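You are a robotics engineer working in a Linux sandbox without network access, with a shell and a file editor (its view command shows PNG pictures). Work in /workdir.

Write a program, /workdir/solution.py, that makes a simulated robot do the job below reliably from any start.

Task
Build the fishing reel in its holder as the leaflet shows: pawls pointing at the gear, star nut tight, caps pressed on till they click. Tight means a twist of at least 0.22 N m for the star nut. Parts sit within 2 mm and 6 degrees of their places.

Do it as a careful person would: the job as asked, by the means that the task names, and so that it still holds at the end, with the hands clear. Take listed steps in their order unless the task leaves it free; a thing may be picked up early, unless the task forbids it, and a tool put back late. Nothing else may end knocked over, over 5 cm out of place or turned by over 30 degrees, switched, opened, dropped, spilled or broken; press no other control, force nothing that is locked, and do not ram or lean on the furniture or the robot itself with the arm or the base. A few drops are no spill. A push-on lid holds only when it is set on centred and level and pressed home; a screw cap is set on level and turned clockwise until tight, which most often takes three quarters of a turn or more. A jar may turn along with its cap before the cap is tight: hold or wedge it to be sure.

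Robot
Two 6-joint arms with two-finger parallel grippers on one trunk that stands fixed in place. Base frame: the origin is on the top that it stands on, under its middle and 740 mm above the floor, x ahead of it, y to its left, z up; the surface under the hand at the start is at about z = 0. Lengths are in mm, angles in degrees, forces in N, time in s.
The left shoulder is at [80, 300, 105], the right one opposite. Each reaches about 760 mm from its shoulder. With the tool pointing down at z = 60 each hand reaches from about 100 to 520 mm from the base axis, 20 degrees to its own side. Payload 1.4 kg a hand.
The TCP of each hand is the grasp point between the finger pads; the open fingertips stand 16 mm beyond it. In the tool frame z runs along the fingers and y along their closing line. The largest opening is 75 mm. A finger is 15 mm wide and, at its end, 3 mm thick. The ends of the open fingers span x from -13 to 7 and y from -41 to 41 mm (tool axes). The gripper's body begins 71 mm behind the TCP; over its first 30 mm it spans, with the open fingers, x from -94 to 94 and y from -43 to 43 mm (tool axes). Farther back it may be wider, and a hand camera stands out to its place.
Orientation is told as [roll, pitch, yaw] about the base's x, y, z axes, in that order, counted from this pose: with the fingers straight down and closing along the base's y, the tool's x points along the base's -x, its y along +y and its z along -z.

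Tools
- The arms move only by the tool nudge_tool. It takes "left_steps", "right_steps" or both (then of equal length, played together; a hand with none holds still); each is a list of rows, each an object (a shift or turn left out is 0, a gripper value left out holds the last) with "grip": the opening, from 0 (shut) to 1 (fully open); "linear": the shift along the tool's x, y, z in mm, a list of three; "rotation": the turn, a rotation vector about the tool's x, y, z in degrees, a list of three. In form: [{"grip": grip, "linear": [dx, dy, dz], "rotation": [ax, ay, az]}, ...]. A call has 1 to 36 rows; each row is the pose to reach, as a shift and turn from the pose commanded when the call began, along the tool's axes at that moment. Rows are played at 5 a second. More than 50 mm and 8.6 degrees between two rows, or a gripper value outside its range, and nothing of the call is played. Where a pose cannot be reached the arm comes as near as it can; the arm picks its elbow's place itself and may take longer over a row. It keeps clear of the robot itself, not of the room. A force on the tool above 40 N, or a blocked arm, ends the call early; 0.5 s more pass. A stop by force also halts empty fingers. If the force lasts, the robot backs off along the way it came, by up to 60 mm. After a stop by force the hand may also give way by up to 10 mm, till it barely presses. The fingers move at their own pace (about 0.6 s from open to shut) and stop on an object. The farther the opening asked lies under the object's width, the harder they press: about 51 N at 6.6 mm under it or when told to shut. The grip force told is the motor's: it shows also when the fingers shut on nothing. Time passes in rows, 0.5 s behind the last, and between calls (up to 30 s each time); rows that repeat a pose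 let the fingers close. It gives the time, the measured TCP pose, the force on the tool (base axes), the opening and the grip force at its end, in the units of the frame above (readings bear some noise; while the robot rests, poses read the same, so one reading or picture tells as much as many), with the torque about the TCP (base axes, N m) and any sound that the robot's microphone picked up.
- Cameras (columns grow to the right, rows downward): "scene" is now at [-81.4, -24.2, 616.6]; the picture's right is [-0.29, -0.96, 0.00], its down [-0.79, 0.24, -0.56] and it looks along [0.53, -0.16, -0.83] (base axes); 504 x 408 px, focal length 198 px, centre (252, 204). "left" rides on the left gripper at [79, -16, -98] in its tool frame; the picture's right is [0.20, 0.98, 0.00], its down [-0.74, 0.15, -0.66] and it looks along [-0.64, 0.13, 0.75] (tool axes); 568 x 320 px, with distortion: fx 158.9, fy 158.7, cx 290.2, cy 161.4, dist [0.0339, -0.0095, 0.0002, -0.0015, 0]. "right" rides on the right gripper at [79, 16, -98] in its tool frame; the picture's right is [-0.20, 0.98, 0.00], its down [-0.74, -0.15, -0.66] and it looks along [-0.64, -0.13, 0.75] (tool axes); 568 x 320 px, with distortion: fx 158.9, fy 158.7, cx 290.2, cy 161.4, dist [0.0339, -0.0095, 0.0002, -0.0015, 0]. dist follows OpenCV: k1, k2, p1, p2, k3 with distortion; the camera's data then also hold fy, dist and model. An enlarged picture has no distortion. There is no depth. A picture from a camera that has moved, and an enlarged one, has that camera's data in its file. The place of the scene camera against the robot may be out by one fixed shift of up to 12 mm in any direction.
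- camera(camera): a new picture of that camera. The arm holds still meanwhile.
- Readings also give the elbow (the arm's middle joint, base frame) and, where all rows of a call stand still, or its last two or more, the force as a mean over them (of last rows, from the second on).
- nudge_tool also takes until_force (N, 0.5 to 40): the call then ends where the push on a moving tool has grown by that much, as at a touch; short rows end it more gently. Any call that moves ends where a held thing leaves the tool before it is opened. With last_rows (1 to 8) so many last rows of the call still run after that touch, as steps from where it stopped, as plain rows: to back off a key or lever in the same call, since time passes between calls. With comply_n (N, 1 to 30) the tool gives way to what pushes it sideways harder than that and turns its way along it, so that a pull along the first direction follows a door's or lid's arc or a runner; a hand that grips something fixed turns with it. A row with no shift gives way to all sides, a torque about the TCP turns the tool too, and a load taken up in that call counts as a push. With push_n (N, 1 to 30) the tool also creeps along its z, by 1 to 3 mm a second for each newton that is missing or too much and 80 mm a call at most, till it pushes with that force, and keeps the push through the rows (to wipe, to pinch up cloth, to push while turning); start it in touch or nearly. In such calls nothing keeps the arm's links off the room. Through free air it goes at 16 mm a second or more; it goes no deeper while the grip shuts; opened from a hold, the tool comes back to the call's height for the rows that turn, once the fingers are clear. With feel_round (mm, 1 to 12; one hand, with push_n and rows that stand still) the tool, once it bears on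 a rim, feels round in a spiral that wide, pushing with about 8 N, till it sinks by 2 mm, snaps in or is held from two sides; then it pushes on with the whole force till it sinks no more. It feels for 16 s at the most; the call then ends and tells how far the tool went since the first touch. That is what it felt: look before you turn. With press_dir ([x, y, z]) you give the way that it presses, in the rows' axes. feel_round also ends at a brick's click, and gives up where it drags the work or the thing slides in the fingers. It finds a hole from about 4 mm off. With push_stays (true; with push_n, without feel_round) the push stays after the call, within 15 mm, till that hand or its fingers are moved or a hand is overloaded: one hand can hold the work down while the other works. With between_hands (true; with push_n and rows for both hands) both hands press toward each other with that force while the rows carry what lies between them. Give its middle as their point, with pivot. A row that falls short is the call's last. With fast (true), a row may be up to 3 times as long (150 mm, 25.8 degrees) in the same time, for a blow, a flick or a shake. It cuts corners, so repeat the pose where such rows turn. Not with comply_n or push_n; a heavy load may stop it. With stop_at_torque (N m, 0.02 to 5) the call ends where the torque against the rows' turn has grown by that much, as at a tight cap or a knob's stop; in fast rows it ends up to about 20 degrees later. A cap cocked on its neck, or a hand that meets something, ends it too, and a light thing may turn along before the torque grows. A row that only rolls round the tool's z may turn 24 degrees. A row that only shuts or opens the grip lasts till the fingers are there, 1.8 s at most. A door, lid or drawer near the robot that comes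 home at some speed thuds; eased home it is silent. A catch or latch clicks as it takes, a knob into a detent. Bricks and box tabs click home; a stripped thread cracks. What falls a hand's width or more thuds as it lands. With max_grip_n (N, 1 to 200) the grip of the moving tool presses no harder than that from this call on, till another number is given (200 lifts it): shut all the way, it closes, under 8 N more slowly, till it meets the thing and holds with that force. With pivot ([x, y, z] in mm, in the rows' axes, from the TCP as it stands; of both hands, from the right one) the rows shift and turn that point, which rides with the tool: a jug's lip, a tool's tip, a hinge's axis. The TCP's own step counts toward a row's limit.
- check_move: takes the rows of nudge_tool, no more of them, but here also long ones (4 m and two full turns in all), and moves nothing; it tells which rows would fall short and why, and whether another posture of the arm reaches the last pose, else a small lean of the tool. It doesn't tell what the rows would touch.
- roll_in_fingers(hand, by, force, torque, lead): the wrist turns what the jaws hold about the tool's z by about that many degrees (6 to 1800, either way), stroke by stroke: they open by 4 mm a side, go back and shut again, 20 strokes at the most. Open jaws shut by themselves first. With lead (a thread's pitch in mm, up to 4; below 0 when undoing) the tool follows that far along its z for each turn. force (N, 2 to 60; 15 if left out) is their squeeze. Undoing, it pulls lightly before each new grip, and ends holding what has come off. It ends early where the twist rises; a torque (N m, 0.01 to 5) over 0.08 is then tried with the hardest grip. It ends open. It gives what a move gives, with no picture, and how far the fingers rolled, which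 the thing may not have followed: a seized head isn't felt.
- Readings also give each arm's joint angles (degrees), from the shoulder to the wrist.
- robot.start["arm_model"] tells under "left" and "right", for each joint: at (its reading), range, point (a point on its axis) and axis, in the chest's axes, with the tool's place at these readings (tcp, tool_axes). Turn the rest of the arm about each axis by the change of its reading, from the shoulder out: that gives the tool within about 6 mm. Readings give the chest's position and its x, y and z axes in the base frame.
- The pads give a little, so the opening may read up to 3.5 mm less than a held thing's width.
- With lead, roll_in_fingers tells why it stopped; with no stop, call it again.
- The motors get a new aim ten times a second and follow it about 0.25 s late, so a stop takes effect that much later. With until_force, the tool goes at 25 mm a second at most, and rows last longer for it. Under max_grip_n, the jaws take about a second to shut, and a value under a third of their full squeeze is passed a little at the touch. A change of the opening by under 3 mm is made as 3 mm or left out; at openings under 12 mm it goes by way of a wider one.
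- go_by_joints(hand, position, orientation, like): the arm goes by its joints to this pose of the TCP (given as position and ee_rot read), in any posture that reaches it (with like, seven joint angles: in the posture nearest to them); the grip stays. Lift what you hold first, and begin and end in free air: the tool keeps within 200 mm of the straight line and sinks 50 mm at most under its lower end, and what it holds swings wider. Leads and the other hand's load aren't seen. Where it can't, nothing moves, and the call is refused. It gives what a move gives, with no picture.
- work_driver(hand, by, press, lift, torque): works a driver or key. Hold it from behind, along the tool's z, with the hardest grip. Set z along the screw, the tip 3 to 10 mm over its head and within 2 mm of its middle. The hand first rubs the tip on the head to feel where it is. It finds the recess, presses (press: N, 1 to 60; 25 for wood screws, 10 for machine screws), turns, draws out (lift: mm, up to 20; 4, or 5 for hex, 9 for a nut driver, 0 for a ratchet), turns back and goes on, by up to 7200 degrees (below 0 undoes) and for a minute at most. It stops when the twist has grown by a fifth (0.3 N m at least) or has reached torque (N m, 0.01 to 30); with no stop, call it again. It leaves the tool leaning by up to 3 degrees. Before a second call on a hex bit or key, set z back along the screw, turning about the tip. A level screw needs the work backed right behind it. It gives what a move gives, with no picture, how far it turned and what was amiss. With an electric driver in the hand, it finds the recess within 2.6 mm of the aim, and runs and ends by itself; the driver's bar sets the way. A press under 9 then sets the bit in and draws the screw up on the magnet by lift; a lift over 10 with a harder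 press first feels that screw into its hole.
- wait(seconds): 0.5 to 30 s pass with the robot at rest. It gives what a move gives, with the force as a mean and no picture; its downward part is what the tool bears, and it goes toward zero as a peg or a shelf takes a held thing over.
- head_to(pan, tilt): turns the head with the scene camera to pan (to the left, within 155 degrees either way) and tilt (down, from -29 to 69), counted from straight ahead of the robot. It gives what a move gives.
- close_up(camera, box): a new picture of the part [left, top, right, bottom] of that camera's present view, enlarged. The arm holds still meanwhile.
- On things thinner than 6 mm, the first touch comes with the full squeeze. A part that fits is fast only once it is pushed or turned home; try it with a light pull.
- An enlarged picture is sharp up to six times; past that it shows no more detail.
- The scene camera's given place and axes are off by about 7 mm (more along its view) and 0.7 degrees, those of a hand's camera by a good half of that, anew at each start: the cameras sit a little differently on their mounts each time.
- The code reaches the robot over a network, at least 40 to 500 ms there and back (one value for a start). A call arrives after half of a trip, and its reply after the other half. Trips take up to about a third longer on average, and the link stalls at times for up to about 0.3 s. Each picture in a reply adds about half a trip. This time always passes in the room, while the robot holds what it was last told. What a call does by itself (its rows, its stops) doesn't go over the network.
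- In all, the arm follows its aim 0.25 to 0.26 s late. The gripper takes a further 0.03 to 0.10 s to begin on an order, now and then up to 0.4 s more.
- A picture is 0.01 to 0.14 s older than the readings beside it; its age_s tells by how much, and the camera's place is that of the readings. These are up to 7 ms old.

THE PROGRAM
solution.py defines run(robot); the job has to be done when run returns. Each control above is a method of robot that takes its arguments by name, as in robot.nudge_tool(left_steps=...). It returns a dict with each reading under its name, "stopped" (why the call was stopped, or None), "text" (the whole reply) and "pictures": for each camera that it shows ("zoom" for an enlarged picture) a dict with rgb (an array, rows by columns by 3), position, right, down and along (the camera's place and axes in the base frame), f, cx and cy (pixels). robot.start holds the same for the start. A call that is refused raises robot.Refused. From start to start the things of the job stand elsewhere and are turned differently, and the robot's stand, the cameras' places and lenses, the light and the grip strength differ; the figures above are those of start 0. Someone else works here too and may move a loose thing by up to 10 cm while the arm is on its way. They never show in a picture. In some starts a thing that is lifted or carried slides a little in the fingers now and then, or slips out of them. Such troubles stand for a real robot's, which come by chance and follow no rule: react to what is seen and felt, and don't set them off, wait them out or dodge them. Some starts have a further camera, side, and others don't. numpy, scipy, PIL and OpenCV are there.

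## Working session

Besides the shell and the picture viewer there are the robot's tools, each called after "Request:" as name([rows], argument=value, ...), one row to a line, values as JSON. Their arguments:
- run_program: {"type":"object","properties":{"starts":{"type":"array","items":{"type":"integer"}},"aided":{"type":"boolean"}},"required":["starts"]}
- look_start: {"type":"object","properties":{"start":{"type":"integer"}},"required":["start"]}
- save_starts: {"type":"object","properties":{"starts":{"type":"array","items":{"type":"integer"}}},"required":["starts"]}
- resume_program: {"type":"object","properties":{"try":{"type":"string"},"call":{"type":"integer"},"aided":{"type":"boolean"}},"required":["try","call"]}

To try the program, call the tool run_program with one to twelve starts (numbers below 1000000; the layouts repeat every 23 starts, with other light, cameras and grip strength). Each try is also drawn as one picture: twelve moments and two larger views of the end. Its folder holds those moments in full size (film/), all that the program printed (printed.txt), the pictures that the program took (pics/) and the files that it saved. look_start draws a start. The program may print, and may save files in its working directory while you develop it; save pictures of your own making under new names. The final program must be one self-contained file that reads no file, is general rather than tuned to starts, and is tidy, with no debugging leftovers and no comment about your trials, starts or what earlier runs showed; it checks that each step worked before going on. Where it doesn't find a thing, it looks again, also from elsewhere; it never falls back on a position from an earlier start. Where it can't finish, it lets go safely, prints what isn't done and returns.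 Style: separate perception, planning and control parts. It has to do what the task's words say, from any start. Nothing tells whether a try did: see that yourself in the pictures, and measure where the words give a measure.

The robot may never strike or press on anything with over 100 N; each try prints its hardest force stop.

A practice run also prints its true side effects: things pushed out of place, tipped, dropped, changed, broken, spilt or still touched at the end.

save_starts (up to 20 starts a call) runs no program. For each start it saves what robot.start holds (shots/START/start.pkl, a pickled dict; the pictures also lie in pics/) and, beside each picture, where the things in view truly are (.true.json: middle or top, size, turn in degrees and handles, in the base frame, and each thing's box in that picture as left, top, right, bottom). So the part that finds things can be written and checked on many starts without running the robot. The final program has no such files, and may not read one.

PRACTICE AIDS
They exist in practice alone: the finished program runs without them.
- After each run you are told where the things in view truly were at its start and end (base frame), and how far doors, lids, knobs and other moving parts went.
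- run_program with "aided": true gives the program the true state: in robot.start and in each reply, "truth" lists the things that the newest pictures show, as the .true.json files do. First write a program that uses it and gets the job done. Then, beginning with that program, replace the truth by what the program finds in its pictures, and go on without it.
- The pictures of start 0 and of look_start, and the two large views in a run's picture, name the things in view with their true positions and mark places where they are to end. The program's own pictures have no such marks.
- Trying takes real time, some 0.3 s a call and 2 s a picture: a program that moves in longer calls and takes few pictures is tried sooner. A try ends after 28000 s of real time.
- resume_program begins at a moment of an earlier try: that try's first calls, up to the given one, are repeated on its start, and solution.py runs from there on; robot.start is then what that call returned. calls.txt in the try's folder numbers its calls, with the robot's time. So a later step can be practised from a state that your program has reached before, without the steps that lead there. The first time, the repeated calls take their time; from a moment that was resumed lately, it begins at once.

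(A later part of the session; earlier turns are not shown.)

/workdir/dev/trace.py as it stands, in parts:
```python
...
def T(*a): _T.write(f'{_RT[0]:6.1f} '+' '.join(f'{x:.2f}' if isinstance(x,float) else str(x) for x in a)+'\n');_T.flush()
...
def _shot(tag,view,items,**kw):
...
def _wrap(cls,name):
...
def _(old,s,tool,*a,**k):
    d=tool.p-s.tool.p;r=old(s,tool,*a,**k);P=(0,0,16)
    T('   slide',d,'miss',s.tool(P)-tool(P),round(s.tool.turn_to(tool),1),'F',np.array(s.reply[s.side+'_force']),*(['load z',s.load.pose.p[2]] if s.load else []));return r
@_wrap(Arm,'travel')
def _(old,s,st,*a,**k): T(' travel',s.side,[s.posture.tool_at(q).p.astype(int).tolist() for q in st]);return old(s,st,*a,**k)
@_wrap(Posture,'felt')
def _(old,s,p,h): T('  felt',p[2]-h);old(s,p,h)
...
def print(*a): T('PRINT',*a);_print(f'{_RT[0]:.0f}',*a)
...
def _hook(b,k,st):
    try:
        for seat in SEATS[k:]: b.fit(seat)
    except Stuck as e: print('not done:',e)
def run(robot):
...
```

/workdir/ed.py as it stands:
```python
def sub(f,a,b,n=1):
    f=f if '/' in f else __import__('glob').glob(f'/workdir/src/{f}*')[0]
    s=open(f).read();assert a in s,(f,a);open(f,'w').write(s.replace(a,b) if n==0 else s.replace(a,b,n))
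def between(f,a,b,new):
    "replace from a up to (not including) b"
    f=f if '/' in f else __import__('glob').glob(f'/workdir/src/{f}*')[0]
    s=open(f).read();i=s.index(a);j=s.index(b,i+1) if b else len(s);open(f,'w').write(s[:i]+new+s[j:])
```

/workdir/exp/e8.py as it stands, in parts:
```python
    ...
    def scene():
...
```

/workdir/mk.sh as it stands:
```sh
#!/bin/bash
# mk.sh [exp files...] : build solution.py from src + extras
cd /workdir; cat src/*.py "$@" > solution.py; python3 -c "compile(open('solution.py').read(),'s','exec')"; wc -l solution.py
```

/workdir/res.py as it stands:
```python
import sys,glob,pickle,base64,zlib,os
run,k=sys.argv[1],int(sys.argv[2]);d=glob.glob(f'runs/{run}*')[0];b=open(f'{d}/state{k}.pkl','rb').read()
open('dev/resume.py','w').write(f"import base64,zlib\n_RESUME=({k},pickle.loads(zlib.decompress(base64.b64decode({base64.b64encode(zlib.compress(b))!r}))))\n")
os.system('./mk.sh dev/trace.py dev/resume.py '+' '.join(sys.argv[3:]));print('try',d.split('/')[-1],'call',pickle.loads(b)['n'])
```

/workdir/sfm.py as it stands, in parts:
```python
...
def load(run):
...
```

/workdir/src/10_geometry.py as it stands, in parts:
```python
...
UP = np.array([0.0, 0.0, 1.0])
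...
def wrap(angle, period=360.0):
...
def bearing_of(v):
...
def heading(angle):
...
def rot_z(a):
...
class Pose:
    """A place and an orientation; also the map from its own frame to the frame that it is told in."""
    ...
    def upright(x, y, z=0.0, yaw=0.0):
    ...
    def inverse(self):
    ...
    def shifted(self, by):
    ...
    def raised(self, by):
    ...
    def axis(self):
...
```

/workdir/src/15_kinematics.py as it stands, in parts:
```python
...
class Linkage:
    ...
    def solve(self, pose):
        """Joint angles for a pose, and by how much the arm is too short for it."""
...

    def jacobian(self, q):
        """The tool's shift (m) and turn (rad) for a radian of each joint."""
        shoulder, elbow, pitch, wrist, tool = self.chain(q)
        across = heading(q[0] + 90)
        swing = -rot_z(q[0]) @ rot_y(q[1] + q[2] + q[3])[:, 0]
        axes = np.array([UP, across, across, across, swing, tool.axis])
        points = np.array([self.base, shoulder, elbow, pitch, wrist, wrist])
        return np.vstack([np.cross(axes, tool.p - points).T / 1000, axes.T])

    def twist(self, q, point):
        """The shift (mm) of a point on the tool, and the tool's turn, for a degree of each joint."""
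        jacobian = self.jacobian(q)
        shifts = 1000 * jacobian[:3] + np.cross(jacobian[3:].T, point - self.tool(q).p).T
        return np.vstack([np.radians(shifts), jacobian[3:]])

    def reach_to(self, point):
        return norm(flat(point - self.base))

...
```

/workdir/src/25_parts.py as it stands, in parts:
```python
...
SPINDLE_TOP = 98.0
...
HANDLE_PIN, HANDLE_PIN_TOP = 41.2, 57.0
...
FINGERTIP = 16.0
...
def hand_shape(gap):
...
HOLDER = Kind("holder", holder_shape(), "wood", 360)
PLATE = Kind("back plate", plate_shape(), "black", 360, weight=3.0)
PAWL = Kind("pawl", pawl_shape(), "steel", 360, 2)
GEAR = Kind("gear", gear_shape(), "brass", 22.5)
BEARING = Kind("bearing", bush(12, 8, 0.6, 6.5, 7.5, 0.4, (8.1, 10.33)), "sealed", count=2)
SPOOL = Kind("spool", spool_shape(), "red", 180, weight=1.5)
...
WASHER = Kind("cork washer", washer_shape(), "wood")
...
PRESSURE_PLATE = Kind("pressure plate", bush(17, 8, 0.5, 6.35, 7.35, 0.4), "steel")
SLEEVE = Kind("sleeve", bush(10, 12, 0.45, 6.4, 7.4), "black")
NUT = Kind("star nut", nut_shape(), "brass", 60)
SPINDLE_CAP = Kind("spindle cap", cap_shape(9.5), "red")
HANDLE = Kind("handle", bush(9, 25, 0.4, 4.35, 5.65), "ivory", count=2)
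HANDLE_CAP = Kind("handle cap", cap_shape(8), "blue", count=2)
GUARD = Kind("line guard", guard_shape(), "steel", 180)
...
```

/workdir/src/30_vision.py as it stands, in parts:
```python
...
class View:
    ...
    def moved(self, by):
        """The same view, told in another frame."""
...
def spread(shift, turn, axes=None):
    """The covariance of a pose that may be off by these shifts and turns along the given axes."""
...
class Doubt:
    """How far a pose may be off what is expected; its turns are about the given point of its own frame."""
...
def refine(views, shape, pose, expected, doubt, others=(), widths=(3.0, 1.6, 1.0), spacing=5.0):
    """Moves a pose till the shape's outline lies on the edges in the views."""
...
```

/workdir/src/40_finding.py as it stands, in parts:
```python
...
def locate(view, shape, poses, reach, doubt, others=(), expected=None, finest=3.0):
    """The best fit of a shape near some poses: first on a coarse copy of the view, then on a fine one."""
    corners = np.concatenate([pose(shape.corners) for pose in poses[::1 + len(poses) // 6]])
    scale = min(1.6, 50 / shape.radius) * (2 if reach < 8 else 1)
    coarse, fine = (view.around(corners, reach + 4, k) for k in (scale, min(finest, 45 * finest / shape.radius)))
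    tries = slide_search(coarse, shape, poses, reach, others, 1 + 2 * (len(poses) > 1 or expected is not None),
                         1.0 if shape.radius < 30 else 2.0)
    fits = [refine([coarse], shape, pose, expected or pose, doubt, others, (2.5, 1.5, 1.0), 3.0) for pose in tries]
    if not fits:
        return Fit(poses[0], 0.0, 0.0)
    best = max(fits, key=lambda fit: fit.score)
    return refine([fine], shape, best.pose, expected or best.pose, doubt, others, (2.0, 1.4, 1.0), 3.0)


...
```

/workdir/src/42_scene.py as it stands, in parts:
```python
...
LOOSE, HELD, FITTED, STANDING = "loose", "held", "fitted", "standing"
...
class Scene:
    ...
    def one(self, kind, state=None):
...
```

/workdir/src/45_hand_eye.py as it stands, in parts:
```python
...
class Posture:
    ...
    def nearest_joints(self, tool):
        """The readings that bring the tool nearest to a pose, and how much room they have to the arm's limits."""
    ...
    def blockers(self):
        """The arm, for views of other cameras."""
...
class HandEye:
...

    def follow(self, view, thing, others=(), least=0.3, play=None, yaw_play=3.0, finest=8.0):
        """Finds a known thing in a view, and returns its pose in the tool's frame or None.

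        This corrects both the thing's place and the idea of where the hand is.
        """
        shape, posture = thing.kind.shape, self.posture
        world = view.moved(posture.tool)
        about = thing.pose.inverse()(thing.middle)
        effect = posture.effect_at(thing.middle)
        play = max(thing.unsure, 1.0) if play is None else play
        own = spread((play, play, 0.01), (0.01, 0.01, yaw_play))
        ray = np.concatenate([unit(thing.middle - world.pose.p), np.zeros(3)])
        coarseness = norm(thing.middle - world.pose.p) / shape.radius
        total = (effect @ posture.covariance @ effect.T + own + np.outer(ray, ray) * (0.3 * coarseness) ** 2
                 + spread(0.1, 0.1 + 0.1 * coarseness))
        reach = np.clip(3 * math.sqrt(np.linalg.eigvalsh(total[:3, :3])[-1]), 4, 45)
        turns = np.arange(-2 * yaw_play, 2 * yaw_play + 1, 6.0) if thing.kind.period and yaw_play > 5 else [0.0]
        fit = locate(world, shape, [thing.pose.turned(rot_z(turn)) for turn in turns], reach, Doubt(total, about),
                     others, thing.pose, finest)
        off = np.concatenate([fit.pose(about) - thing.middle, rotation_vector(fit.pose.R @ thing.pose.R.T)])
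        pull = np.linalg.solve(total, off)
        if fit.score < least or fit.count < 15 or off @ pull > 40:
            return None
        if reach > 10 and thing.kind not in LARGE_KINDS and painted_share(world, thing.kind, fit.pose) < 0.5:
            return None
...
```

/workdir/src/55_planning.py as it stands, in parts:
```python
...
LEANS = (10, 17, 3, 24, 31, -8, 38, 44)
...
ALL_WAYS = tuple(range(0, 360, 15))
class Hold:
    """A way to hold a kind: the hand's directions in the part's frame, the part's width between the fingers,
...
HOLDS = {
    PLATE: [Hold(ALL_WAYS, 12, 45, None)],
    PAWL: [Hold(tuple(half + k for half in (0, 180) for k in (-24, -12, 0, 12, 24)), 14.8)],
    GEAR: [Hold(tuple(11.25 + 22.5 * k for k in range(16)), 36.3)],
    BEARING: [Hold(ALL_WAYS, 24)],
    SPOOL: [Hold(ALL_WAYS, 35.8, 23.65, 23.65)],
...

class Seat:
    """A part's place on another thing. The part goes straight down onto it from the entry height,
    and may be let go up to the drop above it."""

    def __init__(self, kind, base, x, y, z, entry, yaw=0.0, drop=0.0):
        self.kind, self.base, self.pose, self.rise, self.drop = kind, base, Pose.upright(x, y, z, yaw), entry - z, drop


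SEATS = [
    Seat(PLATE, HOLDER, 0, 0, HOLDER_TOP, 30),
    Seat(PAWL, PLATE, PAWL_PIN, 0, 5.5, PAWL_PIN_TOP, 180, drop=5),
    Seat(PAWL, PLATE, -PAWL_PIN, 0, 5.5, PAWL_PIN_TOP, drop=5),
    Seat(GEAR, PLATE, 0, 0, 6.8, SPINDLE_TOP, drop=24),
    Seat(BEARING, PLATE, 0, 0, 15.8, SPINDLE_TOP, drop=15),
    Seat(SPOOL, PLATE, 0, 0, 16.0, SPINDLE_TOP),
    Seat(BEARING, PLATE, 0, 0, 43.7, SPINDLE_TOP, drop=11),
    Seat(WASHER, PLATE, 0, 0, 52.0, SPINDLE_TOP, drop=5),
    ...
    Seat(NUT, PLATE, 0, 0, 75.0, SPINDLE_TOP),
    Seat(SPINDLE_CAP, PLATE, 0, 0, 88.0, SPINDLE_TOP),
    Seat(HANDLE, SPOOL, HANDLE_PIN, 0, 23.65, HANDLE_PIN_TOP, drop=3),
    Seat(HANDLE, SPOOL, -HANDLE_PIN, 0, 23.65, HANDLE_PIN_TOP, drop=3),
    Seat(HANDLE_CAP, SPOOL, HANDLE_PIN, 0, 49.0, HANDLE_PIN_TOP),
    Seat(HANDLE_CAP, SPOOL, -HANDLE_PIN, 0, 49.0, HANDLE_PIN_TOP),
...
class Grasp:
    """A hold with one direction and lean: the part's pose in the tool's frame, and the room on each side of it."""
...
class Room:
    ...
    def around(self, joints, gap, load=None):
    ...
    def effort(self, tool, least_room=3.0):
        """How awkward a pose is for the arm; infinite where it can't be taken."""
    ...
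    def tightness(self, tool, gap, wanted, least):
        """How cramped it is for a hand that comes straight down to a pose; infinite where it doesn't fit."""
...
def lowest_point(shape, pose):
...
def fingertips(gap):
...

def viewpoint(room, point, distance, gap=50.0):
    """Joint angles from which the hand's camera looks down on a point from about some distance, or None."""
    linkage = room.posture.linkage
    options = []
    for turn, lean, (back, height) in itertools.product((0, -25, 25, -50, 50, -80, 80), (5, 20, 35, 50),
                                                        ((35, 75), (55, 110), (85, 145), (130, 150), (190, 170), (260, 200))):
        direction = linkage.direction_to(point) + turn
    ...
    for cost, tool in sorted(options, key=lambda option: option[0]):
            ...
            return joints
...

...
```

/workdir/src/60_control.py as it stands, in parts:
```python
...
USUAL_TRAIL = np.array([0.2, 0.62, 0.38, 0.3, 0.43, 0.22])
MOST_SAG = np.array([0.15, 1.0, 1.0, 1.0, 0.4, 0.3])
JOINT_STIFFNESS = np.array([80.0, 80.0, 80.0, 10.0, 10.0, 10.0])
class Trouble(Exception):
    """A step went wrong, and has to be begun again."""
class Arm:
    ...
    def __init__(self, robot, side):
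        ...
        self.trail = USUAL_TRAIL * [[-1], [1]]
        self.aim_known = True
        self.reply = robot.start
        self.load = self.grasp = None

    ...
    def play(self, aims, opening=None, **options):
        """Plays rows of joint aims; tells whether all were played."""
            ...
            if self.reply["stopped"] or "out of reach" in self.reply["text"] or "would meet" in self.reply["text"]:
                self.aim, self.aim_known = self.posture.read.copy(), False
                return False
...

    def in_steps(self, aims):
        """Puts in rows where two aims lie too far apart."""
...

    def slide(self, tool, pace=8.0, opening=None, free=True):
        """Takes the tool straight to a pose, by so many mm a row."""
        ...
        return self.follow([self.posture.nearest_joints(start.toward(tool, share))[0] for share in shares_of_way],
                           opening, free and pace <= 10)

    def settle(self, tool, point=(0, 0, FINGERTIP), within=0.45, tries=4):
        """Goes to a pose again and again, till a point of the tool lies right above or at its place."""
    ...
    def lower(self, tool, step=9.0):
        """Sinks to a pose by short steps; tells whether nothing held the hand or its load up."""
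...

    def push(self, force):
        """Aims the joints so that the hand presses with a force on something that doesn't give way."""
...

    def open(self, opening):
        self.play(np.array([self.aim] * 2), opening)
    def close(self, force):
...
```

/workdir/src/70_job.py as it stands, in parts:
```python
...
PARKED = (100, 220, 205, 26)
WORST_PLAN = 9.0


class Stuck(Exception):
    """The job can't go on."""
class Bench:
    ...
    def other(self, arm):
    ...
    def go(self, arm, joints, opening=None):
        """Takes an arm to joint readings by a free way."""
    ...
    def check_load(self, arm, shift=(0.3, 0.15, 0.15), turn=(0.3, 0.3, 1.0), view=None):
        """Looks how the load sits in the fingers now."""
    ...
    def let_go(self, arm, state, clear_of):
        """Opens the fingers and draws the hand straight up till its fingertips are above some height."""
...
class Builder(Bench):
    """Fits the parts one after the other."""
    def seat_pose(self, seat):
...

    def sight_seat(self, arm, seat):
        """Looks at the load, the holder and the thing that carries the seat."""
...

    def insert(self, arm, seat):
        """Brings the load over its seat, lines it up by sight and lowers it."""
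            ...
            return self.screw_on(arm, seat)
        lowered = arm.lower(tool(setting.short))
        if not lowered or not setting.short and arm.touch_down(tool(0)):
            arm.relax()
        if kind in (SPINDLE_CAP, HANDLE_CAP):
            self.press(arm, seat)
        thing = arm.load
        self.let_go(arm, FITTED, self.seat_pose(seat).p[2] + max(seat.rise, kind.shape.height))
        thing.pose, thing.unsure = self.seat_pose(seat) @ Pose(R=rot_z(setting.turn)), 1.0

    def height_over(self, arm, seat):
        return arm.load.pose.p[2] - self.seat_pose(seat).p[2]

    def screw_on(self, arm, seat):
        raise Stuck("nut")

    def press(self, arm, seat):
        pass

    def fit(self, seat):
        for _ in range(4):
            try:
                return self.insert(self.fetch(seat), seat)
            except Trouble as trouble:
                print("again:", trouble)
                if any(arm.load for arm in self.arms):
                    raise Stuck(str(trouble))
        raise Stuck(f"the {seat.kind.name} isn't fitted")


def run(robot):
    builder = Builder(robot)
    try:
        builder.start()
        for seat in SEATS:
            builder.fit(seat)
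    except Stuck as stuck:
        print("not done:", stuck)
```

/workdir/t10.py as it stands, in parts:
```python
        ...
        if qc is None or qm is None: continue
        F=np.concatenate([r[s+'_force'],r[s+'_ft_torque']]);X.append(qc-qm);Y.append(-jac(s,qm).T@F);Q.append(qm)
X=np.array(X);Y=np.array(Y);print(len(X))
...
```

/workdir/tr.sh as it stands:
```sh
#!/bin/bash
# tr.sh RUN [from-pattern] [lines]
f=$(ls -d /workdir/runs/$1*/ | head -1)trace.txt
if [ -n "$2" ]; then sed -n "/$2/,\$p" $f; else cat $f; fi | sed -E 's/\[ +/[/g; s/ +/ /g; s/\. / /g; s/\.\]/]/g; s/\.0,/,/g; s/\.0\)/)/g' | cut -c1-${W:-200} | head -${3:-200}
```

View /workdir/v/a.png

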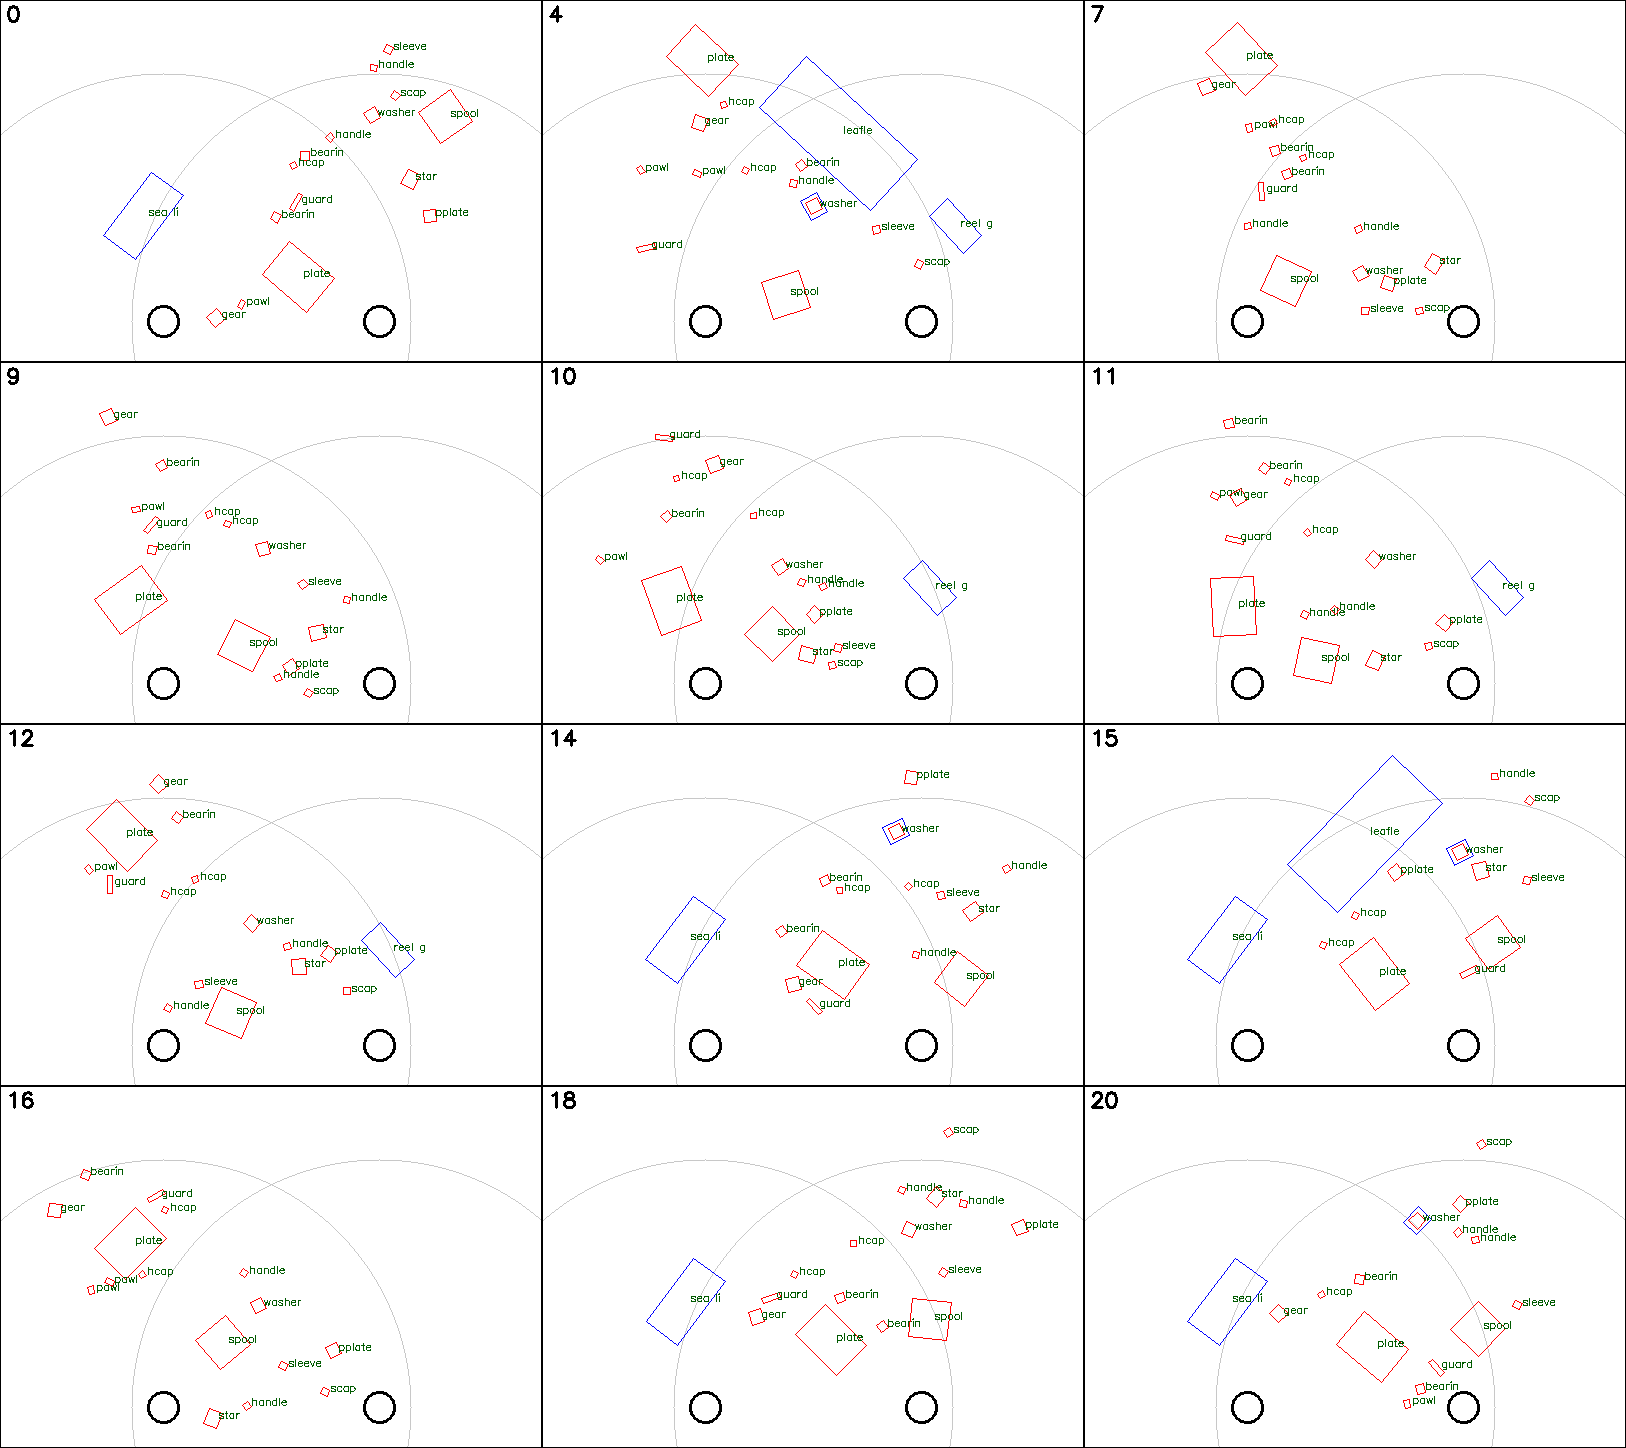

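```bash
cd /workdir && python3 - <<'E'
from ed import *
# ---- arm: pushing
between('60','    def follow(self','    def in_steps','''    def follow(self, path, opening=None, free=False, push=0.0, **options):
        """Goes through joint readings, pushing down with some force by the end.

        After a slow move through free air, it notes how far each joint trails.
        """
        middle, half = self.trail.mean(0), (self.trail[1] - self.trail[0]) / 2
        lead, last, aims = np.clip((self.ahead - middle) / half, -1, 1), self.posture.read, []
        for joints, force in zip(path, np.linspace(self.push, push, len(path) + 1)[1:]):
            lead, last = np.clip(lead + (joints - last) / 0.06, -1, 1), joints
            aims.append(joints + middle + lead * half + self.bend(joints, force))
        self.push = push
        done = self.play(self.in_steps(aims + aims[-1:]), opening, **options)
        if done and free and not push:
            surprise = np.clip(self.ahead - middle - lead * half, -0.3, 0.3) * (np.abs(lead) > 0.99)
            middle = np.clip(middle + 0.25 * surprise, -MOST_SAG, MOST_SAG)
            half = np.clip(half + 0.2 * surprise * lead, 0.4 * USUAL_TRAIL, 2.5 * USUAL_TRAIL)
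            self.trail = middle + half * [[-1], [1]]
        return done

    @property
    def ahead(self):
        """How far the aim is ahead of the joints, apart from what the load and the push need."""
        return self.aim - self.posture.read - self.bend(self.posture.read, self.push)

    def bend(self, joints, push):
        """How far the aim has to be ahead of the joints for the hand to bear its load and push down with a force."""
        force = (self.load.kind.weight if self.load else 0.0) - push
        levers = np.degrees(self.linkage.twist(joints, self.linkage.tool(joints)((0, 0, 12)))[2]) / 1000
        return np.degrees(levers * force / JOINT_STIFFNESS)

''')
sub('60','self.aim_known = True\n        self.reply','self.aim_known = True\n        self.push = 0.0\n        self.reply')
sub('60','self.aim, self.aim_known = self.posture.read.copy(), False','self.aim, self.aim_known, self.push = self.posture.read.copy(), False, 0.0')
sub('60','def slide(self, tool, pace=8.0, opening=None, free=True):','def slide(self, tool, pace=8.0, opening=None, free=True, push=0.0):')
sub('60','opening, free and pace <= 10)','opening, free and pace <= 10, push)')
between('60','    def push(self, force)','    def open(self','''    def press(self, tool, firmest, beyond=3.0):
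        """Goes down the line through a pose, pushing the harder the less it sinks, till it sinks no more."""
        push = 0.0
        for _ in range(40):
            before = self.tool.p[2]
            self.slide(tool.raised(before - 6 - tool.p[2]), 3.0, free=False, push=push)
            sunk = before - self.tool.p[2]
            if sunk < 0.4 and push >= firmest or self.tool.p[2] < tool.p[2] - beyond:
                return
            push = min(push + max(5 - sunk, 0.0), firmest)

    def relax(self):
        """Aims the joints at where they are."""
        self.push = 0.0
        self.play(self.in_steps(list(np.linspace(self.aim, self.posture.read + self.trail.mean(0), 3)[1:])))

''')
sub('15','''    def jacobian(self, q):
        """The tool's shift (m) and turn (rad) for a radian of each joint."""
''','''    def twist(self, q, point):
        """The shift (mm) of a point on the tool, and the tool's turn, for a degree of each joint."""
''')
between('15','        return np.vstack([np.cross(axes, tool.p - points)','    def reach_to','''        return np.vstack([np.radians(np.cross(axes, point - points).T), axes.T])

''')
# ---- locate: prefer fits that show much of the outline
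sub('40','    best = max(fits, key=lambda fit: fit.score)\n    return refine([fine]','    best = max(fits, key=lambda fit: fit.score * math.sqrt(fit.count))\n    return refine([fine]')
sub('45','''        total = (effect @ posture.covariance @ effect.T + own + np.outer(ray, ray) * (0.3 * coarseness) ** 2
                 + spread(0.1, 0.1 + 0.1 * coarseness))
        reach = np.clip(3 * math.sqrt(np.linalg.eigvalsh(total[:3, :3])[-1]), 4, 45)
''','''        total = effect @ posture.covariance @ effect.T + own + spread(0.1, 0.1 + 0.1 * coarseness)
        reach = np.clip(2 + 3 * math.sqrt(np.linalg.eigvalsh(total[:3, :3])[-1]), 4, 45)
        total += np.outer(ray, ray) * (0.3 * coarseness) ** 2
''')
# ---- seats
sub('55','''    and may be let go up to the drop above it."""

    def __init__(self, kind, base, x, y, z, entry, yaw=0.0, drop=0.0):
        self.kind, self.base, self.pose, self.rise, self.drop = kind, base, Pose.upright(x, y, z, yaw), entry - z, drop
''','''    and may be let go up to the drop above it. A firm seat is a push fit."""

    def __init__(self, kind, base, x, y, z, entry, yaw=0.0, drop=0.0, firm=False):
        self.kind, self.base, self.pose = kind, base, Pose.upright(x, y, z, yaw)
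        self.rise, self.drop, self.firm = entry - z, drop, firm
''')
sub('55','15.8, SPINDLE_TOP, drop=15)','15.8, SPINDLE_TOP, firm=True)')
sub('55','Seat(SPOOL, PLATE, 0, 0, 16.0,','Seat(SPOOL, PLATE, 0, 0, 17.0,')
sub('55','43.7, SPINDLE_TOP, drop=11)','44.7, SPINDLE_TOP, drop=12, firm=True)')
sub('55','88.0, SPINDLE_TOP)','88.0, SPINDLE_TOP, firm=True)')
sub('55','49.0, HANDLE_PIN_TOP)','49.0, HANDLE_PIN_TOP, firm=True)',0)
sub('55','BEARING: [Hold(ALL_WAYS, 24)]','BEARING: [Hold(ALL_WAYS, 24, 0.8)]')
sub('55','''

class Seat:''','''PRESSING_GAPS = {PLATE: 0, PAWL: 10, GEAR: 17, BEARING: 16, SPOOL: 28, WASHER: 20, PRESSURE_PLATE: 20, SLEEVE: 15.5,
                 SPINDLE_CAP: 0, HANDLE: 11.5, HANDLE_CAP: 0, GUARD: 0}


class Seat:''')
sub('55','''def viewpoint(''','''def plan_press(room, kind, place, rise):
    """The tool's pose with its fingertips on top of a part in its place, or None."""
    height, options = min(kind.shape.height, 36.0) if kind is SPOOL else kind.shape.height, []
    for way, lean in itertools.product(ALL_WAYS, LEANS):
        tool = place @ Hold((), 0, height).tool(way, lean).shifted(0.17 * np.sign(lean) * min(abs(lean), 24) * heading(way))
        options.append((abs(lean - 3) / 12 + room.effort(tool) + room.effort(tool.raised(rise)), tool))
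    for cost, tool in sorted(options, key=lambda option: option[0]):
        if cost < math.inf and room.tightness(tool, PRESSING_GAPS[kind] + 3, 5.0, 1.5) < math.inf:
            return tool
    return None


def viewpoint(''')
between('70','        lowered = arm.lower(tool(setting.short))','    def height_over','''        lowered = arm.lower(tool(setting.short))
        if not lowered or not setting.short:
            arm.press(tool(setting.short), FIRM_PUSH if seat.firm or not lowered else 3.0, 0.0 if setting.short else 3.0)
            arm.relax()
        thing = arm.load
        self.let_go(arm, FITTED, self.seat_pose(seat).p[2] + max(seat.rise, kind.shape.height + setting.short))
        thing.pose, thing.unsure = self.seat_pose(seat) @ Pose(R=rot_z(setting.turn)), 1.0
        self.measure(arm, seat, thing)
        if seat.firm and setting.short:
            self.press_home(arm, seat, thing)
            self.measure(arm, seat, thing)

    def press_home(self, arm, seat, thing):
        """Presses on a part from above with the fingertips."""
        clear = max(seat.rise - seat.kind.shape.height, seat.drop) + 8
        tool = plan_press(self.room(arm), seat.kind, thing.pose, clear)
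        if tool is None:
            raise Stuck(f"the {seat.kind.name} can't be pressed home")
        self.go(arm, arm.posture.nearest_joints(tool.raised(clear))[0], PRESSING_GAPS[seat.kind])
        self.sight_seat(arm, seat)
        arm.settle(tool.raised(clear - 4), within=0.8)
        arm.lower(tool)
        arm.press(tool, FIRM_PUSH)
        arm.relax()
        arm.slide(tool.raised(clear), 12.0)

    def measure(self, arm, seat, thing):
        """Looks how a part sits; returns its pose in its seat's frame, or None if it doesn't show there."""
        self.sight_seat(arm, seat, thing)
        place, shape = self.seat_pose(seat) @ Pose(R=rot_z(wrap(thing.pose.yaw - self.seat_pose(seat).yaw))), thing.kind.shape
        view = arm.eye.view([place.p + shape.height * UP], 4.5 if shape.radius < 30 else 2.0).moved(arm.tool)
        others = [other.placed for other in self.scene.things if other.state == FITTED and other is not thing]
        heights = np.arange(-2, seat.rise + 3, 2.0)
        view = view.around(np.concatenate([place.raised(z)(shape.corners) for z in heights[[0, -1]]]), 5, 5.0)
        doubt = Doubt(spread((0.6, 0.6, 2), (1, 1, 6)))
        fits = [refine([view], shape, place.raised(z), place.raised(z), doubt, others, (4.0, 2.0, 1.2), 4.0) for z in heights]
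        best = max(fits, key=lambda fit: fit.score * math.sqrt(fit.count))
        self.last = view, best, fits
        return place.inverse() @ best.pose if best.score > 0.3 else None

''')
between('70','    def sight_seat','    def insert','''    def sight_seat(self, arm, seat, but=None):
        """Looks at the load, the holder and the thing that carries the seat."""
        holder, base = self.scene.one(HOLDER), self.scene.one(seat.base)
        near = arm.eye.view(arm.tool([(0, 0, FINGERTIP)]), 4.0 if seat.kind.shape.radius < 30 else 2.0)
        wide = arm.eye.view([holder.middle], 1.8)
        if arm.load:
            self.check_load(arm, view=near)
            for view in (near, wide):
                view.blockers.append((arm.load.kind.shape, arm.grasp.part))
        fitted = [thing for thing in self.scene.things if thing.state == FITTED]
        found = arm.eye.follow(wide, holder, [thing.placed for thing in fitted], 0.25, holder.unsure / 2, 0.5)
        holder.unsure = 0.4
        if base is not holder:
            others = [thing.placed for thing in fitted if thing is not base]
            found = arm.eye.follow(wide, base, others, 0.2, 0.7, 2.0) or found
            found = arm.eye.follow(near, base, others, 0.2, 0.7, 1.0) or found
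        if not found:
            raise Trouble(f"the {base.kind.name} doesn't show")

''')
sub('70','''    def press(self, arm, seat):
        pass

''','')
sub('70','WORST_PLAN = 9.0\n','WORST_PLAN = 9.0\nFIRM_PUSH = 26.0\n')
sub('dev/trace.py',"@_wrap(Posture,'felt')","""@_wrap(Builder,'measure')
def _(old,s,arm,seat,thing):
    r=old(s,arm,seat,thing);v,b,fits=s.last;n=_shot('measure',v,[(thing.kind,b.pose)])
    T(' MEASURE',n,thing.kind.name,b.score,int(b.count),r and (r.p,round(r.yaw,1),round(r.tilt,1)),'rival',max([f.score for f in fits if abs(f.pose.p[2]-b.pose.p[2])>2 and f.count>.3*b.count]+[0.]));return r
@_wrap(Posture,'felt')""")
sub('dev/trace.py',"*(['load z',s.load.pose.p[2]] if s.load else [])","*(['load z',s.load.pose.p[2]] if s.load else ['tip z',lowest_point(hand_shape(20),s.tool)[2]]),*(['push',s.push] if s.push else [])")
E
cat > exp/e12.py <<'E'
def _snap(arm,tag):
    v=arm.eye.view(arm.tool([(0,0,16)]),4.0);return _shot(tag,v,[],gap=arm.gap,tool=(arm.tool.p,arm.tool.R))
def _torque(arm):
    q=arm.posture.read;J=arm.linkage.twist(q,arm.linkage.tool(q)((0,0,12)));J[:3]=np.degrees(J[:3])/1000
    return np.linalg.solve(J.T,JOINT_STIFFNESS*np.radians(arm.ahead-arm.trail.mean(0)))
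def _screw(s,arm,seat):
    nut=arm.load;hold=HOLDS[NUT][0];axis=s.seat_pose(seat).p
    def at(yaw,z,g): return Pose([axis[0],axis[1],z],rot_z(yaw))@g.part.inverse()
    def span(yaw,z,g):
        room=s.room(arm);a=0
        while a<=200 and room.effort(at(yaw-a,z,g),3)<math.inf: a+=5
        return a-5
    def arc(y0,y1,z,g,push=0.,**k):
        n=max(1,math.ceil(abs(y1-y0)/7));arm.follow([arm.posture.nearest_joints(at(y,z,g))[0] for y in np.linspace(y0,y1,n+1)[1:]],push=push,**k)
    total=0;tight=False
    for stroke in range(45):
        g=arm.grasp;yaw=nut.pose.yaw;rng=span(yaw,nut.pose.p[2],g);T('STROKE',stroke,'range',rng,'z',nut.pose.p[2],'total',total)
        arm.slide(at(yaw,nut.pose.p[2]-1,g),free=False,push=5.);a=0;base=None
        while a<rng:
            near=nut.pose.p[2]<axis[2]+3.0;d=min(rng-a,2. if tight else 6. if near else 45. if stroke<2 else 100.)
            arc(yaw-a,yaw-a-d,nut.pose.p[2]-.3,g,5.);a+=d;w=_torque(arm);tz=arm.reply[arm.side+'_ft_torque'][2]
            T('  turn',a,'hand',wrap(yaw-nut.pose.yaw),'z',nut.pose.p[2],'xy',(nut.pose.p-axis)[:2],'tilt',nut.pose.tilt,'F',w[:3],'tq',-w[5],'ft',tz,'gap',arm.gap)
            if -w[5]>.16 and near: tight=True
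            if tight: _snap(arm,'t')
            if -w[5]>1.6 or 'crack' in arm.reply['text']: 
                arm.relax();arm.load=None;arm.open(62);_snap(arm,'end');raise Stuck('done')
        total+=a;_snap(arm,'stroke');arm.relax();pose=nut.pose;arm.load=None;arm.open(62);z=pose.p[2];y=pose.yaw
        opts=[Grasp(hold,w,0) for w in hold.ways];g2=max(opts,key=lambda g:span(y,z,g))
        h0=bearing_of(-arm.tool.R[:,0]);h1=y+g2.way;back=(h1-h0)%360;g0=Grasp(hold,0,0)
        arm.slide(at(h0,z+1,g0));arc(h0,h0+back,z+1,g0)
        nut.state=FITTED;nut.pose=Pose([axis[0],axis[1],z],rot_z(y))
        m=s.measure(arm,Seat(NUT,PLATE,0,0,z-18,z-18+3),nut);axis=s.seat_pose(seat).p
        if m: z+=m.p[2];y+=m.yaw
        nut.pose=Pose([axis[0],axis[1],z],rot_z(y));arm.settle(at(y,z,g2),within=.7,tries=2);arm.close(200.)
        g2.part=arm.tool.inverse()@nut.pose;g2.part=g2.part.shifted([0,-g2.part.p[1],0]);arm.load,arm.grasp,nut.state=nut,g2,HELD
    raise Stuck('nut')
Builder.screw_on=_screw
def _hook(b,k,st):
    try:
        for seat in SEATS[k:]: b.fit(seat)
    except Stuck as e: print('not done:',e)
E
python3 res.py 020_start24 4 exp/e12.py
```

```text
2497 solution.py
try 020_start24 call 204
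```

Request:
resume_program(try="020_start24", call=204, aided=true)

```text
start 24: the program ran to its end; ended at 1529 s after 1439 calls; force stops 0; side effects: none; picture: runs/022_start24/film.png
truly, at the start (base frame, mm): reel back plate middle [142.0, -58.0, 49.0], turned -1.0 degrees; check pawl middle [152.0, 119.0, 5.0], turned 76.0 degrees; check pawl middle [417.0, -47.0, 5.0], turned 173.0 degrees; ratchet gear middle [297.0, 140.0, 5.0], turned 104.0 degrees; ball bearing middle [359.0, 70.0, 4.0], turned 59.0 degrees; line spool middle [160.0, -623.0, 29.0], turned -78.0 degrees; ball bearing middle [393.0, -137.0, 4.0], turned -74.0 degrees; cork washer middle [449.0, -244.0, 17.0], turned -52.0 degrees; pressure plate middle [453.0, -369.0, 4.0], turned 41.0 degrees; spacer sleeve middle [366.0, -270.0, 6.0], turned 124.0 degrees; reel handle middle [422.0, -609.0, 13.0], turned 94.0 degrees; reel handle middle [354.0, -446.0, 13.0], turned 14.0 degrees; line guard middle [432.0, 88.0, 21.0], turned -158.0 degrees; spindle cap middle [373.0, -528.0, 7.0], turned 153.0 degrees; handle cap middle [348.0, 0.0, 7.0], turned -53.0 degrees; washer rest middle [449.0, -244.0, 8.0], turned -52.0 degrees
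truly, at the end (base frame, mm): reel back plate middle [289.0, -179.0, 67.0], turned -91.0 degrees; line spool middle [286.0, -179.0, 64.0], turned 39.0 degrees; cork washer middle [285.0, -179.0, 73.0], turned -93.0 degrees; pressure plate middle [285.0, -179.0, 79.0], turned 7.0 degrees; spacer sleeve middle [285.0, -179.0, 89.0], turned -172.0 degrees; reel handle middle [354.0, -446.0, 13.0], turned 14.0 degrees; line guard middle [432.0, 88.0, 21.0], turned -158.0 degrees; star nut middle [285.0, -179.0, 100.0], turned -171.0 degrees; spindle cap middle [373.0, -528.0, 7.0], turned 153.0 degrees; handle cap middle [348.0, 0.0, 7.0], turned -53.0 degrees; washer rest middle [449.0, -244.0, 8.0], turned -52.0 degrees; leaflet middle [620.0, -237.0, 133.0], turned -92.0 degrees
325 again: the spool isn't where it was
1528 not done: done
```

```bash
cd /workdir && W=150 ./tr.sh 022_start24 "FIT 4" 5000 | sed '/STROKE 0/,$d' | grep -E "FIT|MEASURE|push|PRINT|TEXT|STOPP|TRUTH (check|line spool|ball|cork|press|spacer)" | awk '!/TRUTH/ || /\((28[0-9]|29[0-2]), -(1[4-9]|2[01])[0-9], ([0-9][0-9])\)/' | sed -E 's/slide \[[^]]*\] //' | cut -c1-130 | head -150
```

```text
 240.1 ==== FIT 4 bearing call 208 cpu 0
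 294.5 TRUTH ball bearing (286, -179, 96) -60.00
 295.9 TRUTH ball bearing (286, -179, 92) -60.00 tilt 1
 300.4 TRUTH ball bearing (287, -179, 90) -60.00 tilt 1
 302.0 miss [-0.7 -0.5 3.3] 0.10 F [-3.2 -0.8 9.8] load z 85.11 push 5.20
 302.0 TRUTH ball bearing (287, -179, 89) -60.00 tilt 1
 303.6 miss [-1.3 -0.5 3.7] 0.20 F [-1.8 -0.6 11.7] load z 82.84 push 7.48
 303.6 TRUTH ball bearing (287, -180, 88) -60.00 tilt 1
 305.3 miss [-0.8 -1.4 3.6] 0.20 F [-3.1 -1.8 14 ] load z 80.42 push 10.19
 306.3 TEXT right hand out of reach, approached as far as the arm can: row 2 (row 2: the arm would meet the robot's body; short by
 307.1 TEXT right hand out of reach, approached as far as the arm can: row 1 (row 1: the arm would meet the robot's body; short by
 307.9 TEXT right hand out of reach, approached as far as the arm can: row 1 (row 1: the arm would meet the robot's body; short by
 308.7 TEXT right hand out of reach, approached as far as the arm can: row 1 (row 1: the arm would meet the robot's body; short by
 311.8 TEXT right hand out of reach, approached as far as the arm can: row 1 (row 1: the arm would meet the robot's body; short by
 311.8 MEASURE #30 bearing 0.28 113 None rival 0.11
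 311.8 ==== FIT 5 spool call 270 cpu 6
 325.1 PRINT again: the spool isn't where it was
 365.5 TRUTH ball bearing (287, -180, 88) -60.00 tilt 2
 370.1 miss [-0.1 0.3 5.6] 0.70 F [-1.4 -0.6 9.2] load z 85.58 push 4.89
 370.1 TRUTH ball bearing (287, -180, 86) -60.00 tilt 2
 371.8 miss [0 0 4.4] 0.60 F [-0.7 0.2 11.8] load z 83.98 push 9.50
 371.8 TRUTH ball bearing (287, -180, 81) -59.00 tilt 1
 373.4 miss [0 -0.3 0.5] 0.10 F [-1.1 0.4 12.9] load z 78.44 push 12.90
 373.4 TRUTH ball bearing (287, -180, 75) -59.00 tilt 1
 375.0 miss [-0 -0.1 -0.4] 0.20 F [0 -0.6 11.8] load z 72.04 push 12.90
 375.0 TRUTH line spool (286, -180, 94) 100.00 tilt 1
 375.0 TRUTH ball bearing (287, -180, 67) -60.00 tilt 1
 376.6 miss [-0.1 0.3 -1.1] 0.30 F [-0.2 0.2 12.5] load z 64.91 push 12.90
 376.6 TRUTH line spool (286, -180, 90) 100.00 tilt 1
 376.6 TRUTH ball bearing (287, -180, 63) -59.00 tilt 1
 378.2 miss [-0.2 -0.5 1.4] 0.10 F [0.9 -0.1 11.9] load z 60.34 push 12.90
 378.2 TRUTH line spool (286, -180, 83) 100.00 tilt 1
 378.2 TRUTH ball bearing (287, -180, 57) -59.00 tilt 1
 379.9 miss [-0.2 -0.5 -0.3] 0.20 F [-1.1 -0.2 12.3] load z 54.01 push 13.33
 379.9 TRUTH line spool (286, -180, 75) 100.00 tilt 1
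 379.9 TRUTH ball bearing (287, -180, 49) -60.00 tilt 1
 381.5 miss [-0.1 -0.1 -2.2] 0.40 F [-0.2 -0.2 11.3] load z 45.86 push 13.33
 381.5 TRUTH line spool (286, -180, 70) 100.00 tilt 1
 381.5 TRUTH ball bearing (287, -180, 44) -59.00 tilt 1
 383.1 miss [-0.2 -0.3 1.1] 0.20 F [1.2 0 12.1] load z 41.00 push 13.33
 383.1 TRUTH line spool (286, -180, 65) 100.00 tilt 1
 383.1 TRUTH ball bearing (287, -180, 38) -59.00 tilt 1
 384.7 miss [-0.2 -0.4 0.6] 0.10 F [0.3 1 15.4] load z 35.56 push 13.45
 386.4 miss [-0.2 -0.4 5.7] 0.10 F [0.2 0.3 19.1] load z 35.27 push 13.45
 388.0 miss [-0.4 -0.3 5.2] 0.20 F [-0.5 0.3 22.6] load z 34.48 push 18.16
 388.0 TRUTH ball bearing (287, -180, 38) -60.00 tilt 1
 389.6 miss [-3.1 -0.7 2.3] 0.60 F [-0.1 0.4 25.3] load z 30.74 push 22.37
 394.7 MEASURE #54 spool 0.49 489 (array([0.6, -0.1, 1.8]), -1.7, 0.8) rival 0.21
 394.7 ==== FIT 6 bearing call 324 cpu 11
 426.8 TRUTH ball bearing (287, -179, 96) 45.00
 428.2 TRUTH ball bearing (287, -179, 92) 45.00
 429.6 TRUTH ball bearing (287, -180, 92) 45.00 tilt 1
 432.6 TRUTH ball bearing (287, -180, 89) 45.00 tilt 1
 434.2 miss [-0.2 -0.8 3.5] 0.40 F [-0.1 0 9.3] load z 85.90 push 5.00
 435.9 miss [-0.6 0 5.9] 0.40 F [-0.1 0.2 12 ] load z 85.80 push 7.50
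 435.9 TRUTH ball bearing (287, -180, 85) 45.00
 437.5 miss [-0.4 -1 1.4] 0.30 F [-0.4 -0.9 14 ] load z 81.23 push 12.40
 437.5 TRUTH ball bearing (287, -180, 80) 45.00
 439.1 miss [-0.7 -0.2 1 ] 0.30 F [-0.2 -0.9 14 ] load z 76.22 push 12.84
 439.1 TRUTH ball bearing (287, -180, 77) 45.00
 440.7 miss [-0.4 -1 2.4] 0.30 F [-0.8 -0.1 17.2] load z 72.61 push 12.84
 440.7 TRUTH ball bearing (287, -180, 76) 45.00 tilt 1
 442.3 miss [-0.7 -0.5 5.7] 0.10 F [-0.9 -0.4 21.2] load z 72.33 push 14.23
 443.9 miss [-2.3 -1.1 3.1] 0.40 F [-0.6 -1.6 24.5] load z 69.41 push 18.95
 445.6 miss [-2.5 -2.1 4.5] 0.70 F [-0.1 0.7 27.1] load z 67.99 push 21.04
 445.6 TRUTH check pawl (287, -211, 29) 90.00
 447.2 miss [-2.9 -1.5 5.6] 0.40 F [-1.2 -1.1 32.2] load z 67.62 push 24.62
 448.8 miss [-3 -1.5 5.9] 0.40 F [-0.1 -0.9 31.2] load z 67.52 push 26.00
 452.9 MEASURE #78 bearing 0.70 330 (array([-0.6, -0.1, 10.9]), 0.1, 1.2) rival 0.35
 466.8 TRUTH ball bearing (287, -180, 76) 45.00 tilt 2
 469.8 TRUTH line spool (286, -180, 65) 100.00
 469.8 TRUTH ball bearing (287, -180, 38) -59.00
 471.4 miss [0.1 0.8 5.5] 0.50 F [-1.6 -0.3 10.9] tip z 81.54 push 5.12
 471.4 TRUTH ball bearing (286, -180, 75) 45.00 tilt 4
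 473.1 miss [0.4 -0.1 4.8] 0.40 F [-1.3 -0.9 12.5] tip z 80.34 push 9.62
 473.1 TRUTH ball bearing (286, -180, 70) 45.00 tilt 4
 474.7 miss [-0.3 0.7 1 ] 0.30 F [-0.1 0 13.4] tip z 75.35 push 13.41
 474.7 TRUTH ball bearing (286, -180, 68) 45.00 tilt 2
 476.3 miss [0.2 -0.3 3.9] 0.30 F [-1.1 -0.4 17.1] tip z 73.27 push 13.41
 476.3 TRUTH ball bearing (286, -180, 68) 45.00 tilt 1
 477.9 miss [0.3 -0.3 5.5] 0.30 F [2.1 0.4 21.7] tip z 72.75 push 16.30
 479.5 miss [-1.3 -0.5 4.8] 0.10 F [0.5 -1.2 25.2] tip z 71.59 push 20.80
 481.1 miss [-1.8 -0.7 3.7] 0.40 F [1.1 0.5 28.8] tip z 69.28 push 24.60
 482.8 miss [-1.5 -1.6 5.3] 0.60 F [0.7 1 31.9] tip z 68.56 push 26.00
 484.4 miss [-2.4 -0.1 5.9] 0.60 F [-0.1 -1.2 31.7] tip z 68.46 push 26.00
 487.4 MEASURE #85 bearing 0.64 301 (array([-0.4, 0 , 1.2]), 0, 0.5) rival 0.41
 487.4 ==== FIT 7 cork washer call 397 cpu 17
 520.5 TRUTH cork washer (287, -181, 94) -31.00
 521.9 TRUTH cork washer (286, -181, 86) -31.00
 523.3 TRUTH cork washer (287, -181, 79) -31.00
 525.7 TRUTH cork washer (287, -181, 78) -31.00
 528.9 miss [-0.1 -0.4 5.6] 0.10 F [0.3 -0.1 9.7] load z 76.19 push 4.80
 528.9 TRUTH cork washer (287, -180, 78) -31.00
 530.6 miss [-0.4 0 5.5] 0.10 F [-0.3 -0.3 14.8] load z 75.69 push 9.41
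 532.2 miss [-0.5 -0.1 5.5] 0.20 F [-0.9 -1.7 19.8] load z 75.20 push 13.91
 532.2 TRUTH cork washer (286, -180, 78) -31.00 tilt 1
 533.8 miss [-1.2 0 4.4] 0.10 F [-0.2 -0.9 23.1] load z 73.56 push 18.41
 533.8 TRUTH line spool (286, -180, 65) 100.00 tilt 2
 535.4 miss [-2.4 -1.4 3.3] 0.60 F [0.2 -1.3 25.5] load z 70.82 push 21.80
 536.4 TRUTH cork washer (286, -180, 74) -31.00 tilt 1
 540.3 MEASURE #109 cork washer 0.79 161 (array([0.5, 0.9, 3.1]), -0.3, 1.8) rival 0.16
 540.3 ==== FIT 8 pressure plate call 439 cpu 21
 571.2 TRUTH pressure plate (287, -180, 96) 69.00
 572.6 TRUTH pressure plate (286, -180, 86) 69.00
 574.0 TRUTH pressure plate (287, -180, 80) 69.00
 575.5 TRUTH pressure plate (287, -180, 79) 69.00
 579.7 miss [-0.3 -0.3 5.8] 0.10 F [1.2 -0.7 9.7] load z 76.22 push 3.00
 580.8 TRUTH pressure plate (287, -180, 79) 69.00 tilt 1
 583.8 MEASURE #130 pressure plate 0.74 268 (array([-0.9, 0.1, 3.9]), -0, 1.1) rival 0.13
 583.8 ==== FIT 9 sleeve call 475 cpu 25
 621.8 TRUTH cork washer (286, -180, 74) -31.00
 623.2 TRUTH spacer sleeve (287, -181, 98) -116.00 tilt 1
 624.7 TRUTH spacer sleeve (287, -181, 90) -116.00 tilt 1
 626.1 TRUTH spacer sleeve (287, -181, 89) -116.00 tilt 1
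 627.1 TRUTH check pawl (286, -149, 29) -89.00
 628.7 TRUTH spacer sleeve (286, -181, 89) -116.00 tilt 2
 630.4 miss [-1.2 0.7 5.7] 0.60 F [1.3 1.2 11.3] load z 83.86 push 3.00
 631.4 TRUTH pressure plate (286, -180, 79) 69.00
 631.4 TRUTH spacer sleeve (286, -180, 89) -115.00
 634.2 MEASURE #153 sleeve 0.65 213 (array([0.4, 0.4, 2.6]), 0.1, 1) rival 0.19
 634.2 ==== FIT 10 star nut call 510 cpu 32
```

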